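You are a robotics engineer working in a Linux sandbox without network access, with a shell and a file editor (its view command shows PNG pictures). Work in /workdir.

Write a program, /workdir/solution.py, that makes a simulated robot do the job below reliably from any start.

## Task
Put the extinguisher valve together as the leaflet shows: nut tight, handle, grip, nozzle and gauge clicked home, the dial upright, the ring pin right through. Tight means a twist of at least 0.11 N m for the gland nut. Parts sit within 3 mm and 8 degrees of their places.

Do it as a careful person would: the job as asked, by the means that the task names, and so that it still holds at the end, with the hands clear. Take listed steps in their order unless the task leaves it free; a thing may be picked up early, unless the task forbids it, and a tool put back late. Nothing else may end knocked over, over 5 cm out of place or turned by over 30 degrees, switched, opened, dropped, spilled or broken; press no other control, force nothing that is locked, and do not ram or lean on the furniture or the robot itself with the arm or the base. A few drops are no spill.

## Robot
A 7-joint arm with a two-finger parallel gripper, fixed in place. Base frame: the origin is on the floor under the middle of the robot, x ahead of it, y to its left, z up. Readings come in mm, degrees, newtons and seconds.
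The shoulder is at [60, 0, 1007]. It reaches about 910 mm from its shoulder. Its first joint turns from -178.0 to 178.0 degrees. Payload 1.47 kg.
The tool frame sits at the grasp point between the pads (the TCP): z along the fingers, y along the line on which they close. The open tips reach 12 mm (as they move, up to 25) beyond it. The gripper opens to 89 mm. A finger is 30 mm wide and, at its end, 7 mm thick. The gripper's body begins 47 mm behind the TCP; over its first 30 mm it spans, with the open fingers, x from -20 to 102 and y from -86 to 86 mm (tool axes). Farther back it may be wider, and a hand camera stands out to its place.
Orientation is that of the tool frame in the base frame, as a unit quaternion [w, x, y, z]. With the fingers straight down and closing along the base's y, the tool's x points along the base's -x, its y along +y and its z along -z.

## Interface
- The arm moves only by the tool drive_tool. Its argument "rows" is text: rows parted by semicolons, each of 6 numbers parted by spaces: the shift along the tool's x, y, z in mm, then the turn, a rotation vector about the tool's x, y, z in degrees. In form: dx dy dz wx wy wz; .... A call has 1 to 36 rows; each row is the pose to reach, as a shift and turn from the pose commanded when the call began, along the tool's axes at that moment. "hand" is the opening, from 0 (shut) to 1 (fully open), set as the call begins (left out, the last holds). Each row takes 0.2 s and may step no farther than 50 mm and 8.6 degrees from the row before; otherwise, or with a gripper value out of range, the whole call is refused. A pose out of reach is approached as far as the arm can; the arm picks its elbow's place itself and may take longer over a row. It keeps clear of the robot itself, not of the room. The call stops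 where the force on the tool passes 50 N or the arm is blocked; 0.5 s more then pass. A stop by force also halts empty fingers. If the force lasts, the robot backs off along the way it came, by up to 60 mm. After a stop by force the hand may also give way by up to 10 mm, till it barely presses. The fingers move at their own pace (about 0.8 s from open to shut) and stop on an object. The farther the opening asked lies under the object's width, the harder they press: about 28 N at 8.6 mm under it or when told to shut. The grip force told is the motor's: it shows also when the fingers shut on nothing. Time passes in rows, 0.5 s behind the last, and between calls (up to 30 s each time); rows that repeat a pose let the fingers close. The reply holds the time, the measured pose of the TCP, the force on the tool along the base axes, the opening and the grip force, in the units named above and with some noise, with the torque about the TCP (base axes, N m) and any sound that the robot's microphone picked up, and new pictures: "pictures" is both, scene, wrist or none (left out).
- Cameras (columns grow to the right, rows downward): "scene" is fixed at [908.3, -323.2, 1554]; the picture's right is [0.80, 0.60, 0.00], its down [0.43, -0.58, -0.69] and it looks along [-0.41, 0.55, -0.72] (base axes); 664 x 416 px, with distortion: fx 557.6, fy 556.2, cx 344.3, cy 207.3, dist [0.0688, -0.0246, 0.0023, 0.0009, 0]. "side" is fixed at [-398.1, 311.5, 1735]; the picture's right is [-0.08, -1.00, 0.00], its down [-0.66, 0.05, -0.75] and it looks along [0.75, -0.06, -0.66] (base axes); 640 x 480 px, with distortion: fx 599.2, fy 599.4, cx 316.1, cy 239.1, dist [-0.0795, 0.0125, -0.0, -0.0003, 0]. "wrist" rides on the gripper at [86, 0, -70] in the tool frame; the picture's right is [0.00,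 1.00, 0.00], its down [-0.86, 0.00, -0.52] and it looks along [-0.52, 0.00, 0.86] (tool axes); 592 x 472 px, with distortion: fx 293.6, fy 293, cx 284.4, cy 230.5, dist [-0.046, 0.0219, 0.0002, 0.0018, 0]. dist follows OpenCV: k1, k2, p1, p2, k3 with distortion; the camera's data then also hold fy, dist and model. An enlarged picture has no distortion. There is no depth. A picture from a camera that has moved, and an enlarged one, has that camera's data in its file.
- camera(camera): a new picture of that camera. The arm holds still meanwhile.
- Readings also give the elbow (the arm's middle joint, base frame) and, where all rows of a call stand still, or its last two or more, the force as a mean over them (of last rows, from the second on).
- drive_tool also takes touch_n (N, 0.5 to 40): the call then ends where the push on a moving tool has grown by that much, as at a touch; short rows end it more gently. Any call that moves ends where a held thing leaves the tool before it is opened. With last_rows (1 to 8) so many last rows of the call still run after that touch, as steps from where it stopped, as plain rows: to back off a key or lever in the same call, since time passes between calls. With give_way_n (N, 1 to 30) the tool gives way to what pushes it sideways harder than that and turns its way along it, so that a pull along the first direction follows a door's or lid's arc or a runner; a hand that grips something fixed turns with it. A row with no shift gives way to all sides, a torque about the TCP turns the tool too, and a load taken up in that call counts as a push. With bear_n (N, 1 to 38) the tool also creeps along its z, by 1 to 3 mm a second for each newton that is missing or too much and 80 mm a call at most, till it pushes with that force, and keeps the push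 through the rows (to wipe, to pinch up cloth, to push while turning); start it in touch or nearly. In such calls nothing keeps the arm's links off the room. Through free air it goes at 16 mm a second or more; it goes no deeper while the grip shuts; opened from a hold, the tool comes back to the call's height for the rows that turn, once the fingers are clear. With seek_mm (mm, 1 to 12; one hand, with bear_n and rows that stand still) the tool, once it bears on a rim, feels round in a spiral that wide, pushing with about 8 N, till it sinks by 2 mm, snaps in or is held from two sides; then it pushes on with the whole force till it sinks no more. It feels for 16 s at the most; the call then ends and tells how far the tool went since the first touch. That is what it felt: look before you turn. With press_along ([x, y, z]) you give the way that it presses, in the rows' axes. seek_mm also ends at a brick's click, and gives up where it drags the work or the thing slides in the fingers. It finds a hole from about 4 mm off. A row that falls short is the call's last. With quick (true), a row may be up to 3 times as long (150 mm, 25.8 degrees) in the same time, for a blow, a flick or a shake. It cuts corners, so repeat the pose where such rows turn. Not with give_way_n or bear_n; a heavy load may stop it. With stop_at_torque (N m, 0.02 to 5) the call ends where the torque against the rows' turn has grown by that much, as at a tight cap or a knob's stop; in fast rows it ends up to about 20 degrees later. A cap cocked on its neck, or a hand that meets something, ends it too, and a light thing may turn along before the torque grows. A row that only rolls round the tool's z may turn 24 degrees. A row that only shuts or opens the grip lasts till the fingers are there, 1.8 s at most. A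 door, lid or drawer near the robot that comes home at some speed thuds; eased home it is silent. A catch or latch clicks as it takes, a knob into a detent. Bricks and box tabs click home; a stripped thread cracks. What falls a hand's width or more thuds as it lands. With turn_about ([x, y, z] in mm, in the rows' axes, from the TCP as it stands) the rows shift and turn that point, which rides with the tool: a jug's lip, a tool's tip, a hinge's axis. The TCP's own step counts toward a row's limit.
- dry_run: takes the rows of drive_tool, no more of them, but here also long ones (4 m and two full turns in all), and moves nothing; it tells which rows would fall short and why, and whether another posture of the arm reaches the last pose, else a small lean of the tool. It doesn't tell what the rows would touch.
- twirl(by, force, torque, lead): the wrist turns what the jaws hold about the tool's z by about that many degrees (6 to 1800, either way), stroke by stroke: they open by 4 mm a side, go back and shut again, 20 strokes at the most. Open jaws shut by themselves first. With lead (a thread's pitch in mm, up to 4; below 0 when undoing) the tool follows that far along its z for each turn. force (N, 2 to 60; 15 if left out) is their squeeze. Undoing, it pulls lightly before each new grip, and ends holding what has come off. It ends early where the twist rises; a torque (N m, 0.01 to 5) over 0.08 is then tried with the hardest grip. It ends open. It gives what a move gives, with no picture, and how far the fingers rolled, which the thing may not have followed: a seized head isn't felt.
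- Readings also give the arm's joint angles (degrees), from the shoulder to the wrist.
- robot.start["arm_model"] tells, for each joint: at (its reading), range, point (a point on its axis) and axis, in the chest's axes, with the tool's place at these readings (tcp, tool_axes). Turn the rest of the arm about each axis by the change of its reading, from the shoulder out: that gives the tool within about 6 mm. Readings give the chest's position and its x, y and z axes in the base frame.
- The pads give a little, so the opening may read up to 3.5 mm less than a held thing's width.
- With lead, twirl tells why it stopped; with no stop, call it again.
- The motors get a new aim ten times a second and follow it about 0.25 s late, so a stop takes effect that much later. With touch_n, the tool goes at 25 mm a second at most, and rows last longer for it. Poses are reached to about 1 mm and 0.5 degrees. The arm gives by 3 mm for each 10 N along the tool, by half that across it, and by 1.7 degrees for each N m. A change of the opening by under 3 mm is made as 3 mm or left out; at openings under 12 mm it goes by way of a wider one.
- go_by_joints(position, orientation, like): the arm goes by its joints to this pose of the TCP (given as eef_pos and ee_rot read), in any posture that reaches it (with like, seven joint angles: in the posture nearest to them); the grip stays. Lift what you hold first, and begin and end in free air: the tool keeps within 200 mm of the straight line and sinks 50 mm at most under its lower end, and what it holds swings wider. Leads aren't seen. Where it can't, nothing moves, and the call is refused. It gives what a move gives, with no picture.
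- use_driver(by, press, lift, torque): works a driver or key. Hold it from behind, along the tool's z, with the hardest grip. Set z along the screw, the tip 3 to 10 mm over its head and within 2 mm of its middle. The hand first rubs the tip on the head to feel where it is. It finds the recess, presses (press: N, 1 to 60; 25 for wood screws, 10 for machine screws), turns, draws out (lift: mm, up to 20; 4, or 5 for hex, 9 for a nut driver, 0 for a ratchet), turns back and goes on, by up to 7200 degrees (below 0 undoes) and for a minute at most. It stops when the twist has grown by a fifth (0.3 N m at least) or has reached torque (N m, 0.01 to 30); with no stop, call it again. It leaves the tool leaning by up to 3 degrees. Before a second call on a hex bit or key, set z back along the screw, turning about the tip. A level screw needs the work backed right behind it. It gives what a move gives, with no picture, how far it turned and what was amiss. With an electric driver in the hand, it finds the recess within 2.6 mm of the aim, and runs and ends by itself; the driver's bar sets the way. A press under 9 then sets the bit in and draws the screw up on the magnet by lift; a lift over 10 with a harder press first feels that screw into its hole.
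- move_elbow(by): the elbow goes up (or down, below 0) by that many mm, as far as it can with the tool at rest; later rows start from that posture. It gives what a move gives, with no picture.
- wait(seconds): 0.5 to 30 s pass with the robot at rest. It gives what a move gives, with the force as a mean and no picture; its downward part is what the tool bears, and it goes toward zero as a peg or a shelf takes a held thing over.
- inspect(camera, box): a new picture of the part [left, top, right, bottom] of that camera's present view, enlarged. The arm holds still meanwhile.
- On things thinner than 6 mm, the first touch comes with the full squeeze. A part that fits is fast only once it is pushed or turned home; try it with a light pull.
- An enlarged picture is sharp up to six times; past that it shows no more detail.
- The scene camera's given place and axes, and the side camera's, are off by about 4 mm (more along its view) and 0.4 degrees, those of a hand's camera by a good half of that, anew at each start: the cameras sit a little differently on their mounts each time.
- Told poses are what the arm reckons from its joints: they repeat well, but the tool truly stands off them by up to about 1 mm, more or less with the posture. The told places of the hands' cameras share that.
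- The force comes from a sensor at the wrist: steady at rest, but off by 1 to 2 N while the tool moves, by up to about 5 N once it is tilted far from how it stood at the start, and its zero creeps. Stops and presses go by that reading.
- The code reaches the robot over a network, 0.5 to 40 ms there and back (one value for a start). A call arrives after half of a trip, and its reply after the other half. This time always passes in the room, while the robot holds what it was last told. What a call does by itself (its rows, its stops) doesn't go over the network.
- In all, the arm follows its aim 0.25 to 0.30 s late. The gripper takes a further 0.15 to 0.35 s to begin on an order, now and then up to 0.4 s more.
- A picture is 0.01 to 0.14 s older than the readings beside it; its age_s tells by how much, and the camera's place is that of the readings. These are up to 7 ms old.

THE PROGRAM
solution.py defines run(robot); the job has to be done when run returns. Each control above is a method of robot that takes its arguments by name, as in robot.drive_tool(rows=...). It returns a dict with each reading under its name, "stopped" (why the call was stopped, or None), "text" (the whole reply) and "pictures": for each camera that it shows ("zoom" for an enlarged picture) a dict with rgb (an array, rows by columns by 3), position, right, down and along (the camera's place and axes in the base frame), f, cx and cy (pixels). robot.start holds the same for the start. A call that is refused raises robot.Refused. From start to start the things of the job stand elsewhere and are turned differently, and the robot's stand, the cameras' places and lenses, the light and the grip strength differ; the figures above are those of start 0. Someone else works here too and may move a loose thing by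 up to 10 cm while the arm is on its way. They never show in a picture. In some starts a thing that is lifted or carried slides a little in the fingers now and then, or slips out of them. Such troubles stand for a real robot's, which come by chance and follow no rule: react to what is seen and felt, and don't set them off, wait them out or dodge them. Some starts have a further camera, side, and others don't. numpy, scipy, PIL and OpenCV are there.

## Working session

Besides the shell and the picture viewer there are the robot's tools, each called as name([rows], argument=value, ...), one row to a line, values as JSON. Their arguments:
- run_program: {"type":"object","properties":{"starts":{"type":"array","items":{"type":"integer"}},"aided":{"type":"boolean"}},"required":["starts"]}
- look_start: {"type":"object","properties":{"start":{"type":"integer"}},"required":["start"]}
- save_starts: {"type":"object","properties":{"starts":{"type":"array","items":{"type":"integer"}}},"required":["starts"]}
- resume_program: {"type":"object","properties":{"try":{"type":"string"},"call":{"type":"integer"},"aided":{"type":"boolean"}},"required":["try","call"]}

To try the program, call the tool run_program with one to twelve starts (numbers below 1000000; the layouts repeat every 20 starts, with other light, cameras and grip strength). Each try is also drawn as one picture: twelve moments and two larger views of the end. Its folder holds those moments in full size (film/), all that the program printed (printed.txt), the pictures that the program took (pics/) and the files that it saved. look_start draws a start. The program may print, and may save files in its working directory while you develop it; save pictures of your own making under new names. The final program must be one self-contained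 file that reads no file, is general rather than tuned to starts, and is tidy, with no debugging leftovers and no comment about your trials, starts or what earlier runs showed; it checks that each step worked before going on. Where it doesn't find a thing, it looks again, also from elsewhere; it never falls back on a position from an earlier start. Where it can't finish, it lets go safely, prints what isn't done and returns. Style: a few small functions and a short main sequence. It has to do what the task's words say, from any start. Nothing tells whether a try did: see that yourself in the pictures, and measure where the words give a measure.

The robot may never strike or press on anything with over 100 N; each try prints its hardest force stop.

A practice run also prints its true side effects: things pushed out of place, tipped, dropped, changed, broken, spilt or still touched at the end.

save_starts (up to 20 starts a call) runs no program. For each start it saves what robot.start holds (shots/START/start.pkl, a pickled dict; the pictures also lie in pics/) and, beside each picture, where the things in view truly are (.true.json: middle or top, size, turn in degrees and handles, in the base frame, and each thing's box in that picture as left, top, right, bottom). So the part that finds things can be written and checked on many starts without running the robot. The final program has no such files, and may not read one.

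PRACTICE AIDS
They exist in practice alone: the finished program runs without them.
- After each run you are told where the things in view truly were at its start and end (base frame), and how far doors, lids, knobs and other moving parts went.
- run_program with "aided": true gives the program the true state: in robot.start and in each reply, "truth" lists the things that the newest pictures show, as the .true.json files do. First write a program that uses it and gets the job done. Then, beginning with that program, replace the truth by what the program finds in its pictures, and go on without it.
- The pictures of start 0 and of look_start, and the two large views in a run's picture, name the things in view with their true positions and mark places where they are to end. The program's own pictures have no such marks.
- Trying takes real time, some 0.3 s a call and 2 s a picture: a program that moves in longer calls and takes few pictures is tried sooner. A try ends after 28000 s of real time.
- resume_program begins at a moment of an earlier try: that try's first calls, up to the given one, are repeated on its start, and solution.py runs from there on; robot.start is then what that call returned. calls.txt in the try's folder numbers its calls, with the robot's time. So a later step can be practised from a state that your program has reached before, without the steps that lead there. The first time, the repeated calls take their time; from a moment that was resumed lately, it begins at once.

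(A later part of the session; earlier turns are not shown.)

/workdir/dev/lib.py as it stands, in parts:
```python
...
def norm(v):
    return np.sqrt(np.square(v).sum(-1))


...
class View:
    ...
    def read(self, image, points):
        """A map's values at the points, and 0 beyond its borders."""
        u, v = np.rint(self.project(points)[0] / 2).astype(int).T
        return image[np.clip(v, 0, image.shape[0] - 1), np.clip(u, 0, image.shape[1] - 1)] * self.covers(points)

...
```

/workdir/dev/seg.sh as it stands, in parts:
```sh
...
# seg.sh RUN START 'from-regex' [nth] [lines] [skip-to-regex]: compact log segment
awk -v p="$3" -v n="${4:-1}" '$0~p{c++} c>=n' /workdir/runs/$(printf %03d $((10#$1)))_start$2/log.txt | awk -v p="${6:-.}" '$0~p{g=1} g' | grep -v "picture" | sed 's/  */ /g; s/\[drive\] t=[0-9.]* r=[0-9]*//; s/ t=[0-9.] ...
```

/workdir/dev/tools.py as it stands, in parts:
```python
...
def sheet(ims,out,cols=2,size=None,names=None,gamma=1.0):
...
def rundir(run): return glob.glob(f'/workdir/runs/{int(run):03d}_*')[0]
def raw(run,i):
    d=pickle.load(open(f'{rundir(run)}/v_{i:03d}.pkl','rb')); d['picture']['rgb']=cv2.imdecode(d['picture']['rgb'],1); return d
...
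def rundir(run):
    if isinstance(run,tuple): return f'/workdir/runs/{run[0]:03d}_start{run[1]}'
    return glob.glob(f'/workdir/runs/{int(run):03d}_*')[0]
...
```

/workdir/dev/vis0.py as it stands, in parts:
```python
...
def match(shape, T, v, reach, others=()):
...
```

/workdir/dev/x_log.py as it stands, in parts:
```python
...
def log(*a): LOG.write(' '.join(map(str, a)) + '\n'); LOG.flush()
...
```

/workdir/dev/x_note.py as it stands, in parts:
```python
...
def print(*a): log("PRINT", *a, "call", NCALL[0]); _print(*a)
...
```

run_program(starts=[1,7,12,15,18,123], aided=true)

```text
start 1: the program ran to its end; ended at 493 s after 296 calls; force stops 0; side effects: valve gland on the floor; picture: runs/054_start1/film.png
truly, at the start (base frame, mm): valve spring middle [704.0, -18.0, 780.0], turned 93.0 degrees; valve stem middle [735.0, 194.0, 772.0], turned 18.0 degrees; ring pin middle [750.0, 78.0, 791.0], turned -46.0 degrees; gland nut middle [540.0, 121.0, 758.0], turned 66.0 degrees; carrying handle middle [563.0, 392.0, 769.0], turned -38.0 degrees; squeeze grip middle [440.0, 273.0, 758.0], turned -137.0 degrees; pressure gauge middle [851.0, 130.0, 762.0], turned -174.0 degrees; nozzle middle [747.0, -10.0, 786.0], turned 134.0 degrees
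truly, at the end (base frame, mm): valve spring middle [617.0, 214.0, 826.0], turned 96.0 degrees; valve stem middle [617.0, 214.0, 851.0], turned 40.0 degrees; ring pin middle [750.0, 78.0, 791.0], turned -46.0 degrees; gland nut middle [237.0, 40.0, 8.0], turned 58.0 degrees; carrying handle middle [563.0, 392.0, 769.0], turned -38.0 degrees; squeeze grip middle [440.0, 273.0, 758.0], turned -137.0 degrees; pressure gauge middle [851.0, 130.0, 762.0], turned -174.0 degrees; nozzle middle [747.0, -10.0, 786.0], turned 134.0 degrees
the spring slipped out of the fingers; trying again
the stem slipped out of the fingers; trying again
the gland nut slipped out of the fingers; trying again
Stopped: the gland nut was not found. Not done: gland nut, handle, grip, ring pin, gauge, nozzle.

start 7: the program ran to its end; ended at 1538 s after 806 calls; force stops 0; side effects: none; picture: runs/054_start7/film.png
truly, at the start (base frame, mm): valve spring middle [684.0, 73.0, 762.0], turned -56.0 degrees; valve stem middle [567.0, -89.0, 772.0], turned 57.0 degrees; ring pin middle [543.0, 144.0, 791.0], turned -54.0 degrees; gland nut middle [392.0, 144.0, 758.0], turned -129.0 degrees; carrying handle middle [370.0, 377.0, 769.0], turned 95.0 degrees; squeeze grip middle [252.0, 306.0, 758.0], turned 2.0 degrees; pressure gauge middle [630.0, 219.0, 762.0], turned 129.0 degrees; nozzle middle [550.0, 22.0, 759.0], turned -57.0 degrees; valve parts holder middle [510.0, 83.0, 762.0], turned -54.0 degrees; tap bonnet middle [680.0, -20.0, 759.0], turned 135.0 degrees; leaflet middle [623.0, 449.0, 883.0], turned -50.0 degrees
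truly, at the end (base frame, mm): valve stem middle [440.0, 248.0, 851.0], turned 116.0 degrees; ring pin middle [601.0, 121.0, 752.0], turned 48.0 degrees; gland nut middle [440.0, 249.0, 848.0], turned -108.0 degrees; carrying handle middle [417.0, 272.0, 855.0], turned -45.0 degrees; squeeze grip middle [419.0, 270.0, 882.0], turned -45.0 degrees; pressure gauge middle [630.0, 219.0, 762.0], turned 129.0 degrees; nozzle middle [550.0, 22.0, 759.0], turned -57.0 degrees; valve parts holder middle [510.0, 83.0, 763.0], turned -54.0 degrees; tap bonnet middle [680.0, -20.0, 759.0], turned 135.0 degrees; leaflet middle [623.0, 449.0, 883.0], turned -50.0 degrees
the spring slipped out of the fingers; trying again
the stem slipped out of the fingers; trying again
the handle is no longer where it was; trying again
the handle slipped out of the fingers; trying again
the grip slipped out of the fingers; trying again
the ring pin slipped out of the fingers; trying again
the fingers cannot get at the ring pin; trying again
the fingers cannot get at the ring pin; trying again
the fingers cannot get at the ring pin; trying again
the fingers cannot get at the ring pin; trying again
the fingers cannot get at the ring pin; trying again
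the fingers cannot get at the ring pin; trying again
the fingers cannot get at the ring pin; trying again
the fingers cannot get at the ring pin; trying again
the fingers cannot get at the ring pin; trying again
the fingers cannot get at the ring pin; trying again
the fingers cannot get at the ring pin; trying again
the fingers cannot get at the ring pin; trying again
the fingers cannot get at the ring pin; trying again
the fingers cannot get at the ring pin; trying again
the fingers cannot get at the ring pin; trying again
the fingers cannot get at the ring pin; trying again
the fingers cannot get at the ring pin; trying again
Stopped: the ring pin could not be fitted. Not done: ring pin, gauge, nozzle.

start 12: the program ran to its end; ended at 1042 s after 530 calls; force stops 0; side effects: none; picture: runs/054_start12/film.png
truly, at the start (base frame, mm): valve spring middle [471.0, 189.0, 757.0], turned -45.0 degrees; valve stem middle [470.0, 165.0, 772.0], turned -97.0 degrees; ring pin middle [635.0, 185.0, 791.0], turned -47.0 degrees; gland nut middle [441.0, 98.0, 758.0], turned 35.0 degrees; carrying handle middle [418.0, 376.0, 769.0], turned 149.0 degrees; squeeze grip middle [365.0, 203.0, 758.0], turned -52.0 degrees; pressure gauge middle [770.0, 144.0, 762.0], turned 68.0 degrees; nozzle middle [624.0, 37.0, 759.0], turned -83.0 degrees
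truly, at the end (base frame, mm): valve spring middle [510.0, 248.0, 826.0], turned -55.0 degrees; valve stem middle [510.0, 249.0, 851.0], turned -74.0 degrees; ring pin middle [635.0, 185.0, 791.0], turned -47.0 degrees; gland nut middle [511.0, 249.0, 848.0], turned 74.0 degrees; carrying handle middle [488.0, 272.0, 855.0], turned -45.0 degrees; squeeze grip middle [474.0, 285.0, 862.0], turned -44.0 degrees; pressure gauge middle [770.0, 144.0, 762.0], turned 68.0 degrees; nozzle middle [624.0, 37.0, 759.0], turned -83.0 degrees
the spring slipped out of the fingers; trying again
the stem slipped out of the fingers; trying again
the gland nut slipped out of the fingers; trying again
the handle slipped out of the fingers; trying again
the grip slipped out of the fingers; trying again
the grip was not gripped properly; trying again
the grip was not gripped properly; trying again
the grip was not gripped properly; trying again
Stopped: the grip was not found. Not done: grip, ring pin, gauge, nozzle.

start 15: the program ran to its end; ended at 1977 s after 1091 calls; force stops 0; side effects: none; picture: runs/054_start15/film.png
truly, at the start (base frame, mm): valve spring middle [332.0, 270.0, 762.0], turned 122.0 degrees; valve stem middle [725.0, 163.0, 772.0], turned -20.0 degrees; ring pin middle [624.0, 120.0, 791.0], turned -26.0 degrees; gland nut middle [490.0, 146.0, 758.0], turned -161.0 degrees; carrying handle middle [455.0, 379.0, 769.0], turned 127.0 degrees; squeeze grip middle [356.0, 325.0, 758.0], turned 135.0 degrees; pressure gauge middle [650.0, 253.0, 762.0], turned -7.0 degrees; nozzle middle [685.0, 21.0, 759.0], turned -53.0 degrees; valve parts holder middle [625.0, 50.0, 762.0], turned -26.0 degrees
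truly, at the end (base frame, mm): valve spring middle [509.0, 250.0, 826.0], turned -5.0 degrees; valve stem middle [481.0, 112.0, 757.0], turned 34.0 degrees; ring pin middle [494.0, 249.0, 870.0], turned 136.0 degrees; gland nut middle [511.0, 249.0, 848.0], turned -109.0 degrees; carrying handle middle [488.0, 272.0, 855.0], turned -45.0 degrees; squeeze grip middle [489.0, 270.0, 882.0], turned -45.0 degrees; pressure gauge middle [488.0, 226.0, 811.0], turned -45.0 degrees; nozzle middle [545.0, 215.0, 811.0], turned -124.0 degrees; valve parts holder middle [625.0, 50.0, 763.0], turned -26.0 degrees
the spring slipped out of the fingers; trying again
the stem slipped out of the fingers; trying again
the gland nut slipped out of the fingers; trying again
the handle has slid too far in the fingers; trying again
the grip slipped out of the fingers; trying again
the ring pin slipped out of the fingers; trying again
the gauge slipped out of the fingers; trying again
the nozzle slipped out of the fingers; trying again
the nozzle did not go in; trying again
the nozzle slipped out of the fingers; trying again

start 18: the program ran to its end; ended at 1589 s after 830 calls; force stops 0; side effects: none; picture: runs/054_start18/film.png
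truly, at the start (base frame, mm): valve spring middle [355.0, -175.0, 762.0], turned -48.0 degrees; valve stem middle [353.0, -266.0, 772.0], turned -156.0 degrees; ring pin middle [446.0, -407.0, 791.0], turned -101.0 degrees; gland nut middle [305.0, -223.0, 758.0], turned 161.0 degrees; carrying handle middle [512.0, -134.0, 769.0], turned 104.0 degrees; squeeze grip middle [372.0, -67.0, 758.0], turned 164.0 degrees; pressure gauge middle [439.0, -539.0, 762.0], turned -86.0 degrees; nozzle middle [373.0, -455.0, 786.0], turned 79.0 degrees; valve parts holder middle [379.0, -425.0, 762.0], turned -101.0 degrees
truly, at the end (base frame, mm): valve spring middle [437.0, -235.0, 826.0], turned -42.0 degrees; valve stem middle [438.0, -235.0, 851.0], turned -129.0 degrees; ring pin middle [426.0, -223.0, 870.0], turned -90.0 degrees; gland nut middle [437.0, -235.0, 848.0], turned 95.0 degrees; carrying handle middle [437.0, -202.0, 855.0], turned -90.0 degrees; squeeze grip middle [437.0, -205.0, 882.0], turned -90.0 degrees; pressure gauge middle [405.0, -235.0, 811.0], turned -90.0 degrees; nozzle middle [437.0, -283.0, 811.0], turned 180.0 degrees; valve parts holder middle [379.0, -426.0, 762.0], turned -101.0 degrees
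the spring slipped out of the fingers; trying again
the gland nut slipped out of the fingers; trying again
the gland nut slipped out of the fingers; trying again
the handle slipped out of the fingers; trying again
the grip slipped out of the fingers; trying again
the gauge slipped out of the fingers; trying again
the nozzle slipped out of the fingers; trying again
the nozzle did not go in; trying again

start 123: the program ran to its end; ended at 1165 s after 595 calls; force stops 0; side effects: none; picture: runs/054_start123/film.png
truly, at the start (base frame, mm): valve spring middle [441.0, -227.0, 757.0], turned 0.0 degrees; valve stem middle [516.0, -334.0, 772.0], turned -84.0 degrees; ring pin middle [469.0, -273.0, 791.0], turned -91.0 degrees; gland nut middle [331.0, -76.0, 758.0], turned 138.0 degrees; carrying handle middle [518.0, 23.0, 769.0], turned 65.0 degrees; squeeze grip middle [354.0, 54.0, 758.0], turned -100.0 degrees; pressure gauge middle [545.0, -241.0, 762.0], turned -21.0 degrees; nozzle middle [442.0, -402.0, 759.0], turned 150.0 degrees; valve parts holder middle [406.0, -303.0, 762.0], turned -91.0 degrees; tap bonnet middle [417.0, -495.0, 759.0], turned 90.0 degrees; tap bonnet middle [487.0, -495.0, 759.0], turned 90.0 degrees
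truly, at the end (base frame, mm): valve spring middle [437.0, -135.0, 826.0], turned 11.0 degrees; valve stem middle [437.0, -135.0, 851.0], turned -79.0 degrees; ring pin middle [469.0, -273.0, 791.0], turned -91.0 degrees; gland nut middle [437.0, -135.0, 848.0], turned 119.0 degrees; carrying handle middle [437.0, -102.0, 855.0], turned -90.0 degrees; squeeze grip middle [437.0, -70.0, 860.0], turned -90.0 degrees; pressure gauge middle [545.0, -241.0, 762.0], turned -21.0 degrees; nozzle middle [442.0, -402.0, 759.0], turned 150.0 degrees; valve parts holder middle [406.0, -303.0, 762.0], turned -91.0 degrees; tap bonnet middle [417.0, -495.0, 759.0], turned 90.0 degrees; tap bonnet middle [487.0, -495.0, 759.0], turned 90.0 degrees
the spring slipped out of the fingers; trying again
the gland nut slipped out of the fingers; trying again
the handle slipped out of the fingers; trying again
the grip is no longer where it was; trying again
the grip slipped out of the fingers; trying again
Stopped: the grip was not found. Not done: grip, ring pin, gauge, nozzle.
```

```bash
cd /workdir; grep -v "\[picture\|\[go_by\]\|\[drive\]\|CHECK" runs/054_start15/log.txt | cut -c1-170 | head -32; for s in 12 123; do echo == $s; grep -v "\[picture\|\[go_by\]\|\[drive\]\|CHECK" runs/054_start$s/log.txt | grep -A30 "DROPPED grip" | cut -c1-170; done; grep -h DROPPED runs/054_start7/log.txt
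```

```text
PLAN spring rest 0 SEAT 0.4 w 14 tilts [0, 0] at [-141. -111.   11.] call 59
  pregrasp spring p24 0.93 moved [0.1 0.8 0.1] turn [-0. -0.  0.] err [-1.7 -1.2 -0.2] tilt 0/0
DROPPED spring from [  0.   0. 123.] to [-1. -0. 75.] 0 call 72
PRINT the spring slipped out of the fingers; trying again call 73
  final spring p25 0.70 moved [ 0.7 -0.2  0.2] turn [ 0.2 -0.3  0. ] err [-1.3 -0.2 -1.1] tilt 0/0
PLAN stem rest 0 SEAT 0.7 w 8 tilts [0, 0] at [213.  90.  22.] call 83
  pregrasp stem p28 0.95 moved [-0.3  0.1 -0. ] turn [ 0.  0. -0.] err [-1.5  0.7 -0.9] tilt 0/0
DROPPED stem from [  1.   0. 129.] to [  2.  -4. 107.] 27 call 98
PRINT the stem slipped out of the fingers; trying again call 99
  final stem p30 0.55 moved [0.  0.4 0.6] turn [0.3 0.6 0. ] err [ 1.6 -4.4  5.5] tilt 27/1
PLAN gland nut rest 0 SEAT 2.2 w 27 tilts [0, 0] at [ 58. -88.   8.] call 112
  pregrasp nut p33 0.94 moved [ 0.3  0.5 -0.1] turn [-0. -0. -0.] err [-1.6 -0.2 -0.5] tilt 0/0
  inhand nut p34 0.98 moved [ 0.2 -0.1 -0.5] turn [ 0.  0. -0.] err [-1.3 -0.4 -0.2] tilt 0/0
  host  p34 0.00 moved [-0.  -0.1  0. ] turn [-0.  0. -0.]
DROPPED gland nut from [  0.  -1. 136.] to [-26. -66.   7.] 180 call 129
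PRINT the gland nut slipped out of the fingers; trying again call 130
  final nut p36 0.18 moved [ 0.  0. -1.] turn [ 0.1  0.3 -0. ] err [-25.9 -65.6 -89.1] tilt 180/0
  perched nut p36 0.46 moved [-2.  16.5 32.9] turn [-22.7   1.5  -0.3] err [ -23.9  -82.  -128. ] tilt 180/23
  REFUSED 150 go_by_joints was refused: it found no way there; nothing moved from q [ 10.2 -24.2  18.2 132.6 -26.7  68.5 110.4] {'position': array([ 290.57,  191.68, 1020
PLAN gland nut rest 0 STOPOVER 23.0 w 27 tilts [59, 30] at [-25. -66.   7.] call 174
  pregrasp nut p51 0.91 moved [ 1.   0.2 -0. ] turn [-0. -0.  0.] err [-2.1 -0.1 -0.4] tilt 180/180
  inhand nut p52 0.76 moved [ 0.5 -0.  -1.3] turn [ 0.  -0.3  0. ] err [-1.6 -0.9 -0.3] tilt 90/90
PLAN gland nut rest 0 SEAT 4.6 w 27 tilts [44, 44] at [-80. 100.  13.] call 203
  pregrasp nut p55 0.93 moved [ 0.4  0.  -0. ] turn [-0. -0.  0.] err [-1.5 -0.3 -0.8] tilt 90/90
  inhand nut p56 0.88 moved [ 0.1 -0.1 -2.6] turn [0.  0.2 0. ] err [-2.9  1.5  0.1] tilt 0/0
  host  p56 0.00 moved [-0.2 -0.4  0.1] turn [ 0. -0.  0.]
  left 33.7  call 220
  left 16.5  call 222
  left 9.7  call 224
  inhand nut p57 0.98 moved [ 0.1 -0.1  0.1] turn [-0.   0.6 -0. ] err [-2.6  1.9 -0.1] tilt 2/1
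  host  p57 0.00 moved [ 0.1 -0.3  0.4] turn [ 0. -0.  0.]
  left 3.9  call 229
== 12
DROPPED grip from [-30.  -0. 148.] to [-35.   1. 118.] 23 call 394
PRINT the grip slipped out of the fingers; trying again call 395
  final grip p98 0.41 moved [-0.5 -0.3 -0. ] turn [ 0.2  0.5 -0. ] err [ -5.1   0.9 -14.2] tilt 23/1
  perched grip p98 0.82 moved [ -5.7  -0.1 -14. ] turn [  0.8 -23.4  -0.4] err [ 0.1  0.7 -0.2] tilt 23/23
PLAN grip rest 0 SEAT 8.3 w 27.8 tilts [23, 0] at [-35.  -0. 118.] call 401
  pregrasp grip p99 0.88 moved [-0.3 -0.   0. ] turn [0.1 0.  0.2] err [ 0.4  0.7 -0.2] tilt 23/23
PRINT the grip was not gripped properly; trying again call 409
  final grip p101 0.42 moved [-0.4 -0.3 -0.1] turn [ 0.1  0.5 -0.1] err [ -5.9   1.7 -14.2] tilt 23/1
  perched grip p101 0.86 moved [ -5.8   0.7 -13.9] turn [  0.2 -22.2  -0.4] err [-0.5  0.6 -0.3] tilt 23/22
PLAN grip rest 0 SEAT 9.6 w 27.8 tilts [22, 0] at [-35.   1. 118.] call 416
  pregrasp grip p102 0.84 moved [-0.2  0.5  0. ] turn [ 0.  -0.   0.1] err [-0.3  0.1 -0.4] tilt 23/22
PRINT the grip was not gripped properly; trying again call 424
  final grip p104 0.40 moved [-0.2 -0.4  0.2] turn [ 0.3 -0.2 -0.3] err [ -8.2   1.1 -15.4] tilt 22/0
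  perched grip p104 0.80 moved [ -6.2  -0.6 -12.7] turn [  0.4 -22.3  -1. ] err [-2.2  1.3 -2.5] tilt 22/22
PLAN grip rest 0 SEAT 7.3 w 27.8 tilts [22, 0] at [-35.  -1. 119.] call 431
  pregrasp grip p105 0.83 moved [0.3 0.5 0.1] turn [0.2 0.  0.4] err [-2.5  0.8 -2.5] tilt 22/22
PRINT the grip was not gripped properly; trying again call 439
  final grip p107 0.38 moved [ 0.  -0.6 -0. ] turn [ 0.  -0.2 -1.1] err [-22.6   1.3 -20.2] tilt 21/0
  perched grip p107 0.60 moved [ -4.   -0.5 -11.9] turn [ -2.4 -14.4   2.3] err [-18.6   1.1  -8.3] tilt 21/15
  REFUSED 459 go_by_joints was refused: it found no way there; nothing moved from q [ 10.7 -23.7  17.9 132.1 -26.3  68.7 109.8] {'position': array([ 291.92,  192.27, 1022
PRINT Stopped: the grip was not found. Not done: grip, ring pin, gauge, nozzle. call 525
END calls 527 real 1038 s cpu 193 s rss 237 home 11110000
== 123
DROPPED grip from [-29.  -1. 148.] to [-33.  -2. 124.] 45 call 484
PRINT the grip slipped out of the fingers; trying again call 485
  final grip p97 0.42 moved [-1.  -0.4 -0.5] turn [-0.2 -0.1 -0.5] err [-14.9  -3.3 -10.7] tilt 45/0
  perched grip p97 0.83 moved [-15.8  -4.  -12.2] turn [-39.7 -21.3  -3.1] err [-0.1  0.3  1. ] tilt 45/45
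  DRAG clicked call 492
  final grip p99 0.32 moved [-1.  -0.4 -0. ] turn [-0.3  0.  -0.3] err [-34.9   0.7 -22.2] tilt 54/0
  perched grip p99 0.49 moved [  2.3  -5.7 -10. ] turn [-77.9   1.5   0.9] err [-38.2   6.  -12.2] tilt 54/78
  REFUSED 522 go_by_joints was refused: it found no way there; nothing moved from q [ -21.8  -13.6   -7.3  129.7   43.3   79.9 -134.5] {'position': array([ 216.59, -197.5
PRINT Stopped: the grip was not found. Not done: grip, ring pin, gauge, nozzle. call 590
END calls 592 real 1120 s cpu 200 s rss 239 home 11110000
DROPPED spring from [  1.   1. 122.] to [ -3.  -2. 105.] 36 call 71
DROPPED stem from [ -1.   0. 129.] to [ -0.   1. 101.] 0 call 119
DROPPED gland nut from [ -0.   0. 102.] to [ -0.   1. 103.] 0 call 152
DROPPED handle from [-33.   1. 158.] to [ 23. 134.  19.] 90 call 230
DROPPED grip from [-30.  -0. 149.] to [-38.   0. 117.] 22 call 381
DROPPED ring pin from [147.  -1. 236.] to [204.  24.   2.] 90 call 433
```

```bash
cd /workdir; cat > dev/finals.py <<'EOF'
"""finals.py: scores of the seat checks against the truth"""
import glob,re,collections,numpy as np
D=collections.defaultdict(lambda:([],[]))
for f in sorted(glob.glob('/workdir/runs/0[3-9]*_start*/log.txt')):
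    for l in open(f):
        m=re.match(r'  final (\w+) p(\d+) ([\d.]+) moved \[(.*?)\] turn \[(.*?)\] err \[(.*?)\] tilt (\S+)/(\d+)',l)
        if m:
            e=np.array(m[6].split(),float); t=float(m[7]) if m[7]!='None' else 0; t2=float(m[8])
            dt=min(abs(t-t2),abs(180-t-t2)) if m[1]=='spring' else abs(t-t2)
            good=np.linalg.norm(e)<(7 if m[1]=='spring' else 5) and dt<8
            D[m[1]][int(not good)].append((float(m[3]),f.split('/')[3].replace('_start',':')+' p'+m[2]))
for k,(g,b) in D.items():
    s=[x[0] for x in g]; print(k,len(g),'good: min %s  5%% %.2f  med %.2f'%(sorted(g)[:3],np.percentile(s,5),np.median(s)),'| bad',len(b),sorted(b)[::-1][:5])
EOF
python3 dev/finals.py
```

```text
spring 59 good: min [(0.63, '051:126 p26'), (0.63, '051:128 p26'), (0.64, '031:8 p26')]  5% 0.64  med 0.65 | bad 36 [(0.96, '039:69 p26'), (0.94, '054:123 p30'), (0.9, '037:66 p26'), (0.87, '033:16 p58'), (0.87, '033:15 p42')]
stem 62 good: min [(0.86, '035:3 p68'), (0.86, '038:64 p32'), (0.86, '051:138 p32')]  5% 0.87  med 0.89 | bad 28 [(0.59, '054:1 p31'), (0.55, '054:15 p30'), (0.46, '037:79 p47'), (0.4, '035:3 p46'), (0.4, '034:36 p47')]
nut 118 good: min [(0.85, '036:53 p54'), (0.86, '036:53 p56'), (0.86, '039:64 p40')]  5% 0.88  med 0.90 | bad 26 [(0.36, '034:3 p69'), (0.35, '035:5 p74'), (0.34, '054:18 p38'), (0.34, '035:3 p73'), (0.32, '035:17 p87')]
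handle 81 good: min [(0.63, '030:13 p78'), (0.64, '030:13 p120'), (0.65, '030:12 p101')]  5% 0.67  med 0.80 | bad 14 [(0.45, '054:15 p72'), (0.39, '039:70 p90'), (0.39, '037:70 p87'), (0.34, '054:18 p66'), (0.32, '054:123 p62')]
grip 90 good: min [(0.78, '030:13 p122'), (0.78, '031:10 p59'), (0.78, '031:10 p85')]  5% 0.79  med 0.88 | bad 34 [(0.42, '054:123 p97'), (0.42, '054:12 p101'), (0.41, '054:12 p98'), (0.4, '054:12 p104'), (0.39, '054:15 p82')]
pin 83 good: min [(0.55, '033:19 p254'), (0.55, '033:19 p322'), (0.68, '052:138 p62')]  5% 0.69  med 0.83 | bad 41 [(0.44, '033:1 p292'), (0.3, '033:1 p162'), (0.29, '033:1 p201'), (0.28, '035:3 p149'), (0.26, '033:1 p274')]
gauge 100 good: min [(0.8, '030:18 p84'), (0.8, '052:118 p87'), (0.8, '052:123 p183')]  5% 0.82  med 0.89 | bad 13 [(0.36, '035:3 p178'), (0.33, '054:18 p119'), (0.31, '037:68 p168'), (0.29, '035:5 p174'), (0.27, '033:19 p259')]
nozzle 54 good: min [(0.41, '037:69 p187'), (0.51, '037:69 p181'), (0.53, '037:69 p183')]  5% 0.56  med 0.90 | bad 13 [(0.41, '037:69 p185'), (0.32, '039:79 p281'), (0.26, '039:79 p279'), (0.26, '039:79 p261'), (0.2, '054:18 p148')]
```

```bash
cd /workdir; for f in runs/0[2-5]*_start*/log.txt; do grep -q DROPPED $f && continue; grep -B2 "slipped out" $f | grep -v "^--" | cut -c1-150 | awk -v f=$(echo $f | cut -d/ -f2) '{a[NR%3]=$0} NR%3==0 {print f; print a[1]; print a[2]}'; done | sed 's/ t=[0-9.]* r=[0-9]*//; s/F \[[^]]*\]//' | head -90; echo; grep -c "slipped out" runs/04*/printed.txt | grep -v ":0"
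```

```text
020_start2
    235 [drive] [-175.66 -139.32  141.76] w 27.9    
    236 [go_by] [-17.18 -11.08 177.96] w 0.0  thud the held thing left the tool; the commanded pose is now the measure
020_start2
CHECKPOINT touch 445
    446 [drive] [46.64  0.72 83.06] w 16.1  snap stopped in row 3: it sank and bears again, or is held from two sid
020_start5
    788 [drive] [285.83 -23.96  31.58] w 28.4    
    789 [drive] [285.19 -23.46  31.68] w 20.0    
023_start2
    250 [drive] [140.35  76.78  85.62] w 4.0    
    251 [drive] [140.28  77.27 110.12] w 0.0   stopped in row 3: the held thing left the tool; the commande 
024_start18
    198 [drive] [-135.5   77.2   75.8] w 35.1  | [-96.  93.  17.] 90/106.0 tool [25.9 42.8 53.1]  stopped in row 3: th
    199 [drive] [-135.3   76.7  202.1] w 0.0  | [-96.  93.  17.] 90/106.0 tool [ 69.8  42.9 171.6]   
024_start18
    291 [drive] [-124.4  113.9   64.8] w 45.9  | [-141.   79.   44.] 90/0.0 tool [ -7.9 -34.5  25.2]   
    292 [drive] [-123.4  114.6  189.9] w 0.0  | [-88. 104.  19.] 90/-7.0 tool [-160.1  -10.6   69.5]  stopped in row 5
027_start1
    485 [drive] [-173.4 -137.8   61. ] w 28.1  | [-171.  -82.   32.] 0/-138.0 tool [46.6 -0.  42.3]   
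    486 [drive] [-173.8 -137.5  140.9] w 0.0  | [-173.  -87.    8.] 0/-143.0 tool [ 14.6  -1.5 141.3]  stopped in row 
027_start1
    883 [drive] [-178.  -141.    60.5] w 28.1  | [-174.  -84.   33.] 0/-139.0 tool [48.2  0.4 41. ]   
    884 [drive] [-179.1 -141.4  140.4] w 0.0  | [-172.  -80.   14.] 90/-152.0 tool [ 26.9   4.  137.7]  stopped in r
027_start1
    1055 [drive] [-179.6  -41.6   56.4] w 20.5  | [-195. -102.    8.] 0/29.0 tool [-29.7   0.2  73.3]   
    1056 [drive] [-179.5  -41.8   56.5] w 0.0  | [-195. -102.    8.] 0/29.0 tool [-29.6   0.1  73.3]  stopped in row
030_start1
    129 [drive] [  11.1 -119.1  134.5] w 27.4  | [  11. -119.  114.] 0/66.0 tool [ 0.4 -0.1 20.1]   
    130 [go_by] [  2.7 -12.2 157.5] w 0.0  | [ 135. -253. -142.] 85/59.0 tool [-231.9  145.   299.8] thud the held thi
036_start47
    257 [drive] [154.9  -0.2  80.8] w 4.0  | [146.  -0.  41.] 3/-55.0   
    258 [drive] [153.8  -0.6 105.9] w 0.0  | [143.  -0.  41.] 8/-58.0 tool [29.6 -2.  58.5]  stopped in row 3: the hel
036_start53
    71 [drive] [ 116.6 -117.4   60.6] w 15.0  | [ 117. -117.   38.] 0/171.0 tool [ 0.6  0.1 22.9]   
    72 [drive] [ 117.  -117.2  141.1] w 0.0  | [ 116. -118.   13.] 0/155.0 tool [ -1.   -0.4 128.4]  stopped in row 3:
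036_start54
    243 [drive] [-172.2   48.3   72.4] w 37.6  | [-182.   81.   52.] 0/-121.0 tool [33.6 -1.1 20.6]   
    244 [drive] [-172.2   49.   152.9] w 0.0  | [-183.   69.   27.] 0/-124.0 tool [ 22.1  -5.8 126. ]  stopped in row 
036_start54
    326 [drive] [-159.   -88.2   37.2] w 28.0  | [-167. -117.    8.] 0/29.0   
    327 [drive] [-158.9  -88.3   61.6] w 0.0  | [-164. -115.    8.] 0/28.0 tool [-27.    2.2  53.9]  stopped in row 3:
051_start128
    130 [drive] [  -2.1 -114.4   29.2] w 27.3  | [  -2. -115.    8.] 0/143.0   
    131 [drive] [  -2.  -114.3   53.9] w 0.0  | [   3. -119.    8.] 0/142.0 tool [-1.7  6.3 45.8]  stopped in row 3: t
051_start128
    175 [drive] [   1.2 -119.    53.9] w 26.9  | [   2. -120.   33.] 0/140.0 tool [-0.2  0.9 20.8]   
    176 [drive] [   1.2 -119.   134.4] w 0.0  | [  22. -181.    8.] 180/154.0 tool [-43.   49.8 126.2]  stopped in row
051_start128
    322 [drive] [-172.4   94.   151.6] w 37.6  | [-180.   61.  105.] 0/31.0 tool [-34.    1.   46.7]   
    323 [go_by] [ -4.9   5.  177.5] w 0.0  | [-50.  71.  30.] 1/-23.0 tool [-39.1 -67.7 148.1]  the held thing left th
051_start134
    177 [go_by] [-140.2   56.   240. ] w 46.0  | [-180.   81.  227.] 0/-120.0 tool [-1.8 34.4 34.3]   
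    178 [drive] [-140.6   55.    87.3] w 35.1  | [-230.   65.   17.] 90/-125.0 tool [-37.9  32.4 102.8]  stopped in ro
052_start137
    69 [drive] [  76.5 -109.3  140.2] w 13.7  | [  76. -108.  119.] 0/150.0 tool [ 0.6 -0.6 21.5]   
    70 [go_by] [  3.6  -5.1 146. ] w 0.0  | [ 24. -14.  24.] 0/173.0 tool [ -2.   21.  122.5] thud the held thing left

runs/040_start100/printed.txt:1
runs/040_start103/printed.txt:1
runs/040_start104/printed.txt:1
runs/041_start109/printed.txt:1
runs/041_start112/printed.txt:2
runs/042_start114/printed.txt:3
runs/042_start119/printed.txt:1
runs/044_start126/printed.txt:1
runs/045_start128/printed.txt:1
runs/045_start129/printed.txt:1
runs/045_start130/printed.txt:2
runs/045_start131/printed.txt:1
runs/045_start133/printed.txt:2
runs/049_start134/printed.txt:2
runs/049_start137/printed.txt:1
```

```bash
cd /workdir; grep -A75 "DROPPED ring" runs/054_start7/log.txt | grep -v "go_by\|drive" | cut -c1-100 | tr '\n' ';' | sed 's/  */ /g' | cut -c1-900; cat > dev/t53.py <<'EOF'
from t45 import *
import re
def pics_before(run,start,text,n=2,which=0):
    L=open(rundir((run,start))+'/log.txt').read().split(text)[:which+1]
    return [int(x) for x in re.findall(r'\[picture (\d+)\]',''.join(L))[-n:]]
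if __name__=='__main__':
    ims=[raw((54,7),k)['picture']['rgb'] for k in pics_before(54,7,'cannot get at')]
    ims+=[raw((54,12),k)['picture']['rgb'] for k in (98,99,107)]+[raw((54,123),k)['picture']['rgb'] for k in (99,)]
    sheet(ims,'/workdir/v/a.png',3,size=(440,350),gamma=.75)
EOF
dev/py dev/t53.py; grep -B3 "not gripped" runs/054_start12/log.txt | cut -c1-140 | head -4
```

```text
DROPPED ring pin from [147. -1. 236.] to [204. 24. 2.] 90 call 433;PRINT the ring pin slipped out of the fingers; trying again call 434; 438 [picture 96]; 440 [picture 97]; final pin p97 0.23 moved [ 0.2 -0.3 0.6] turn [-0.1 -0.1 -0.1] err [ 215.8 35.1 -117.8] tilt 90; perched pin p97 0.47 moved [ 0.5 -15. -20.8] turn [-85.4 -21.4 0.6] err [215.4 49.9 -96.5] ti;CHECKPOINT ring pin 440; 448 [picture 98]; 450 [picture 99]; 452 [picture 100]; 454 [picture 101]; 456 [picture 102]; 458 [picture 103]; 461 [picture 104]; 463 [picture 105]; 465 [picture 106]; 467 [picture 107]; 469 [picture 108]; 471 [picture 109]; 474 [picture 110]; 478 [picture 111]; DRAG clicked call 478;PRINT the fingers cannot get at the ring pin; trying again call 478;CHECKPOINT ring pin 479; 483 [picture 112]; 487 [picture 113]; DRAG clicked call 487;PRINT the fingers cannot get at the ring pin; trying again call 487; 491
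    407 [drive] t=850.0 r=871 [-20.3  -1.2 156.9] w 36.7 F [-0.1 -0.  -0.6] | [-35.   1. 118.] 23/-45.0   
    408 [drive] t=851.3 r=873 [-21.2  -7.6 159.7] w 6.6 F [ -2.4 -11.4   5.6] | [-34.   1. 119.] 23/-45.0   
    409 [drive] t=853.5 r=876 [-20.9  -6.8 159.2] w 36.7 F [ 0.2 -0.2 -0.6] | [-35.   1. 118.] 23/-45.0   
PRINT the grip was not gripped properly; trying again call 409
```

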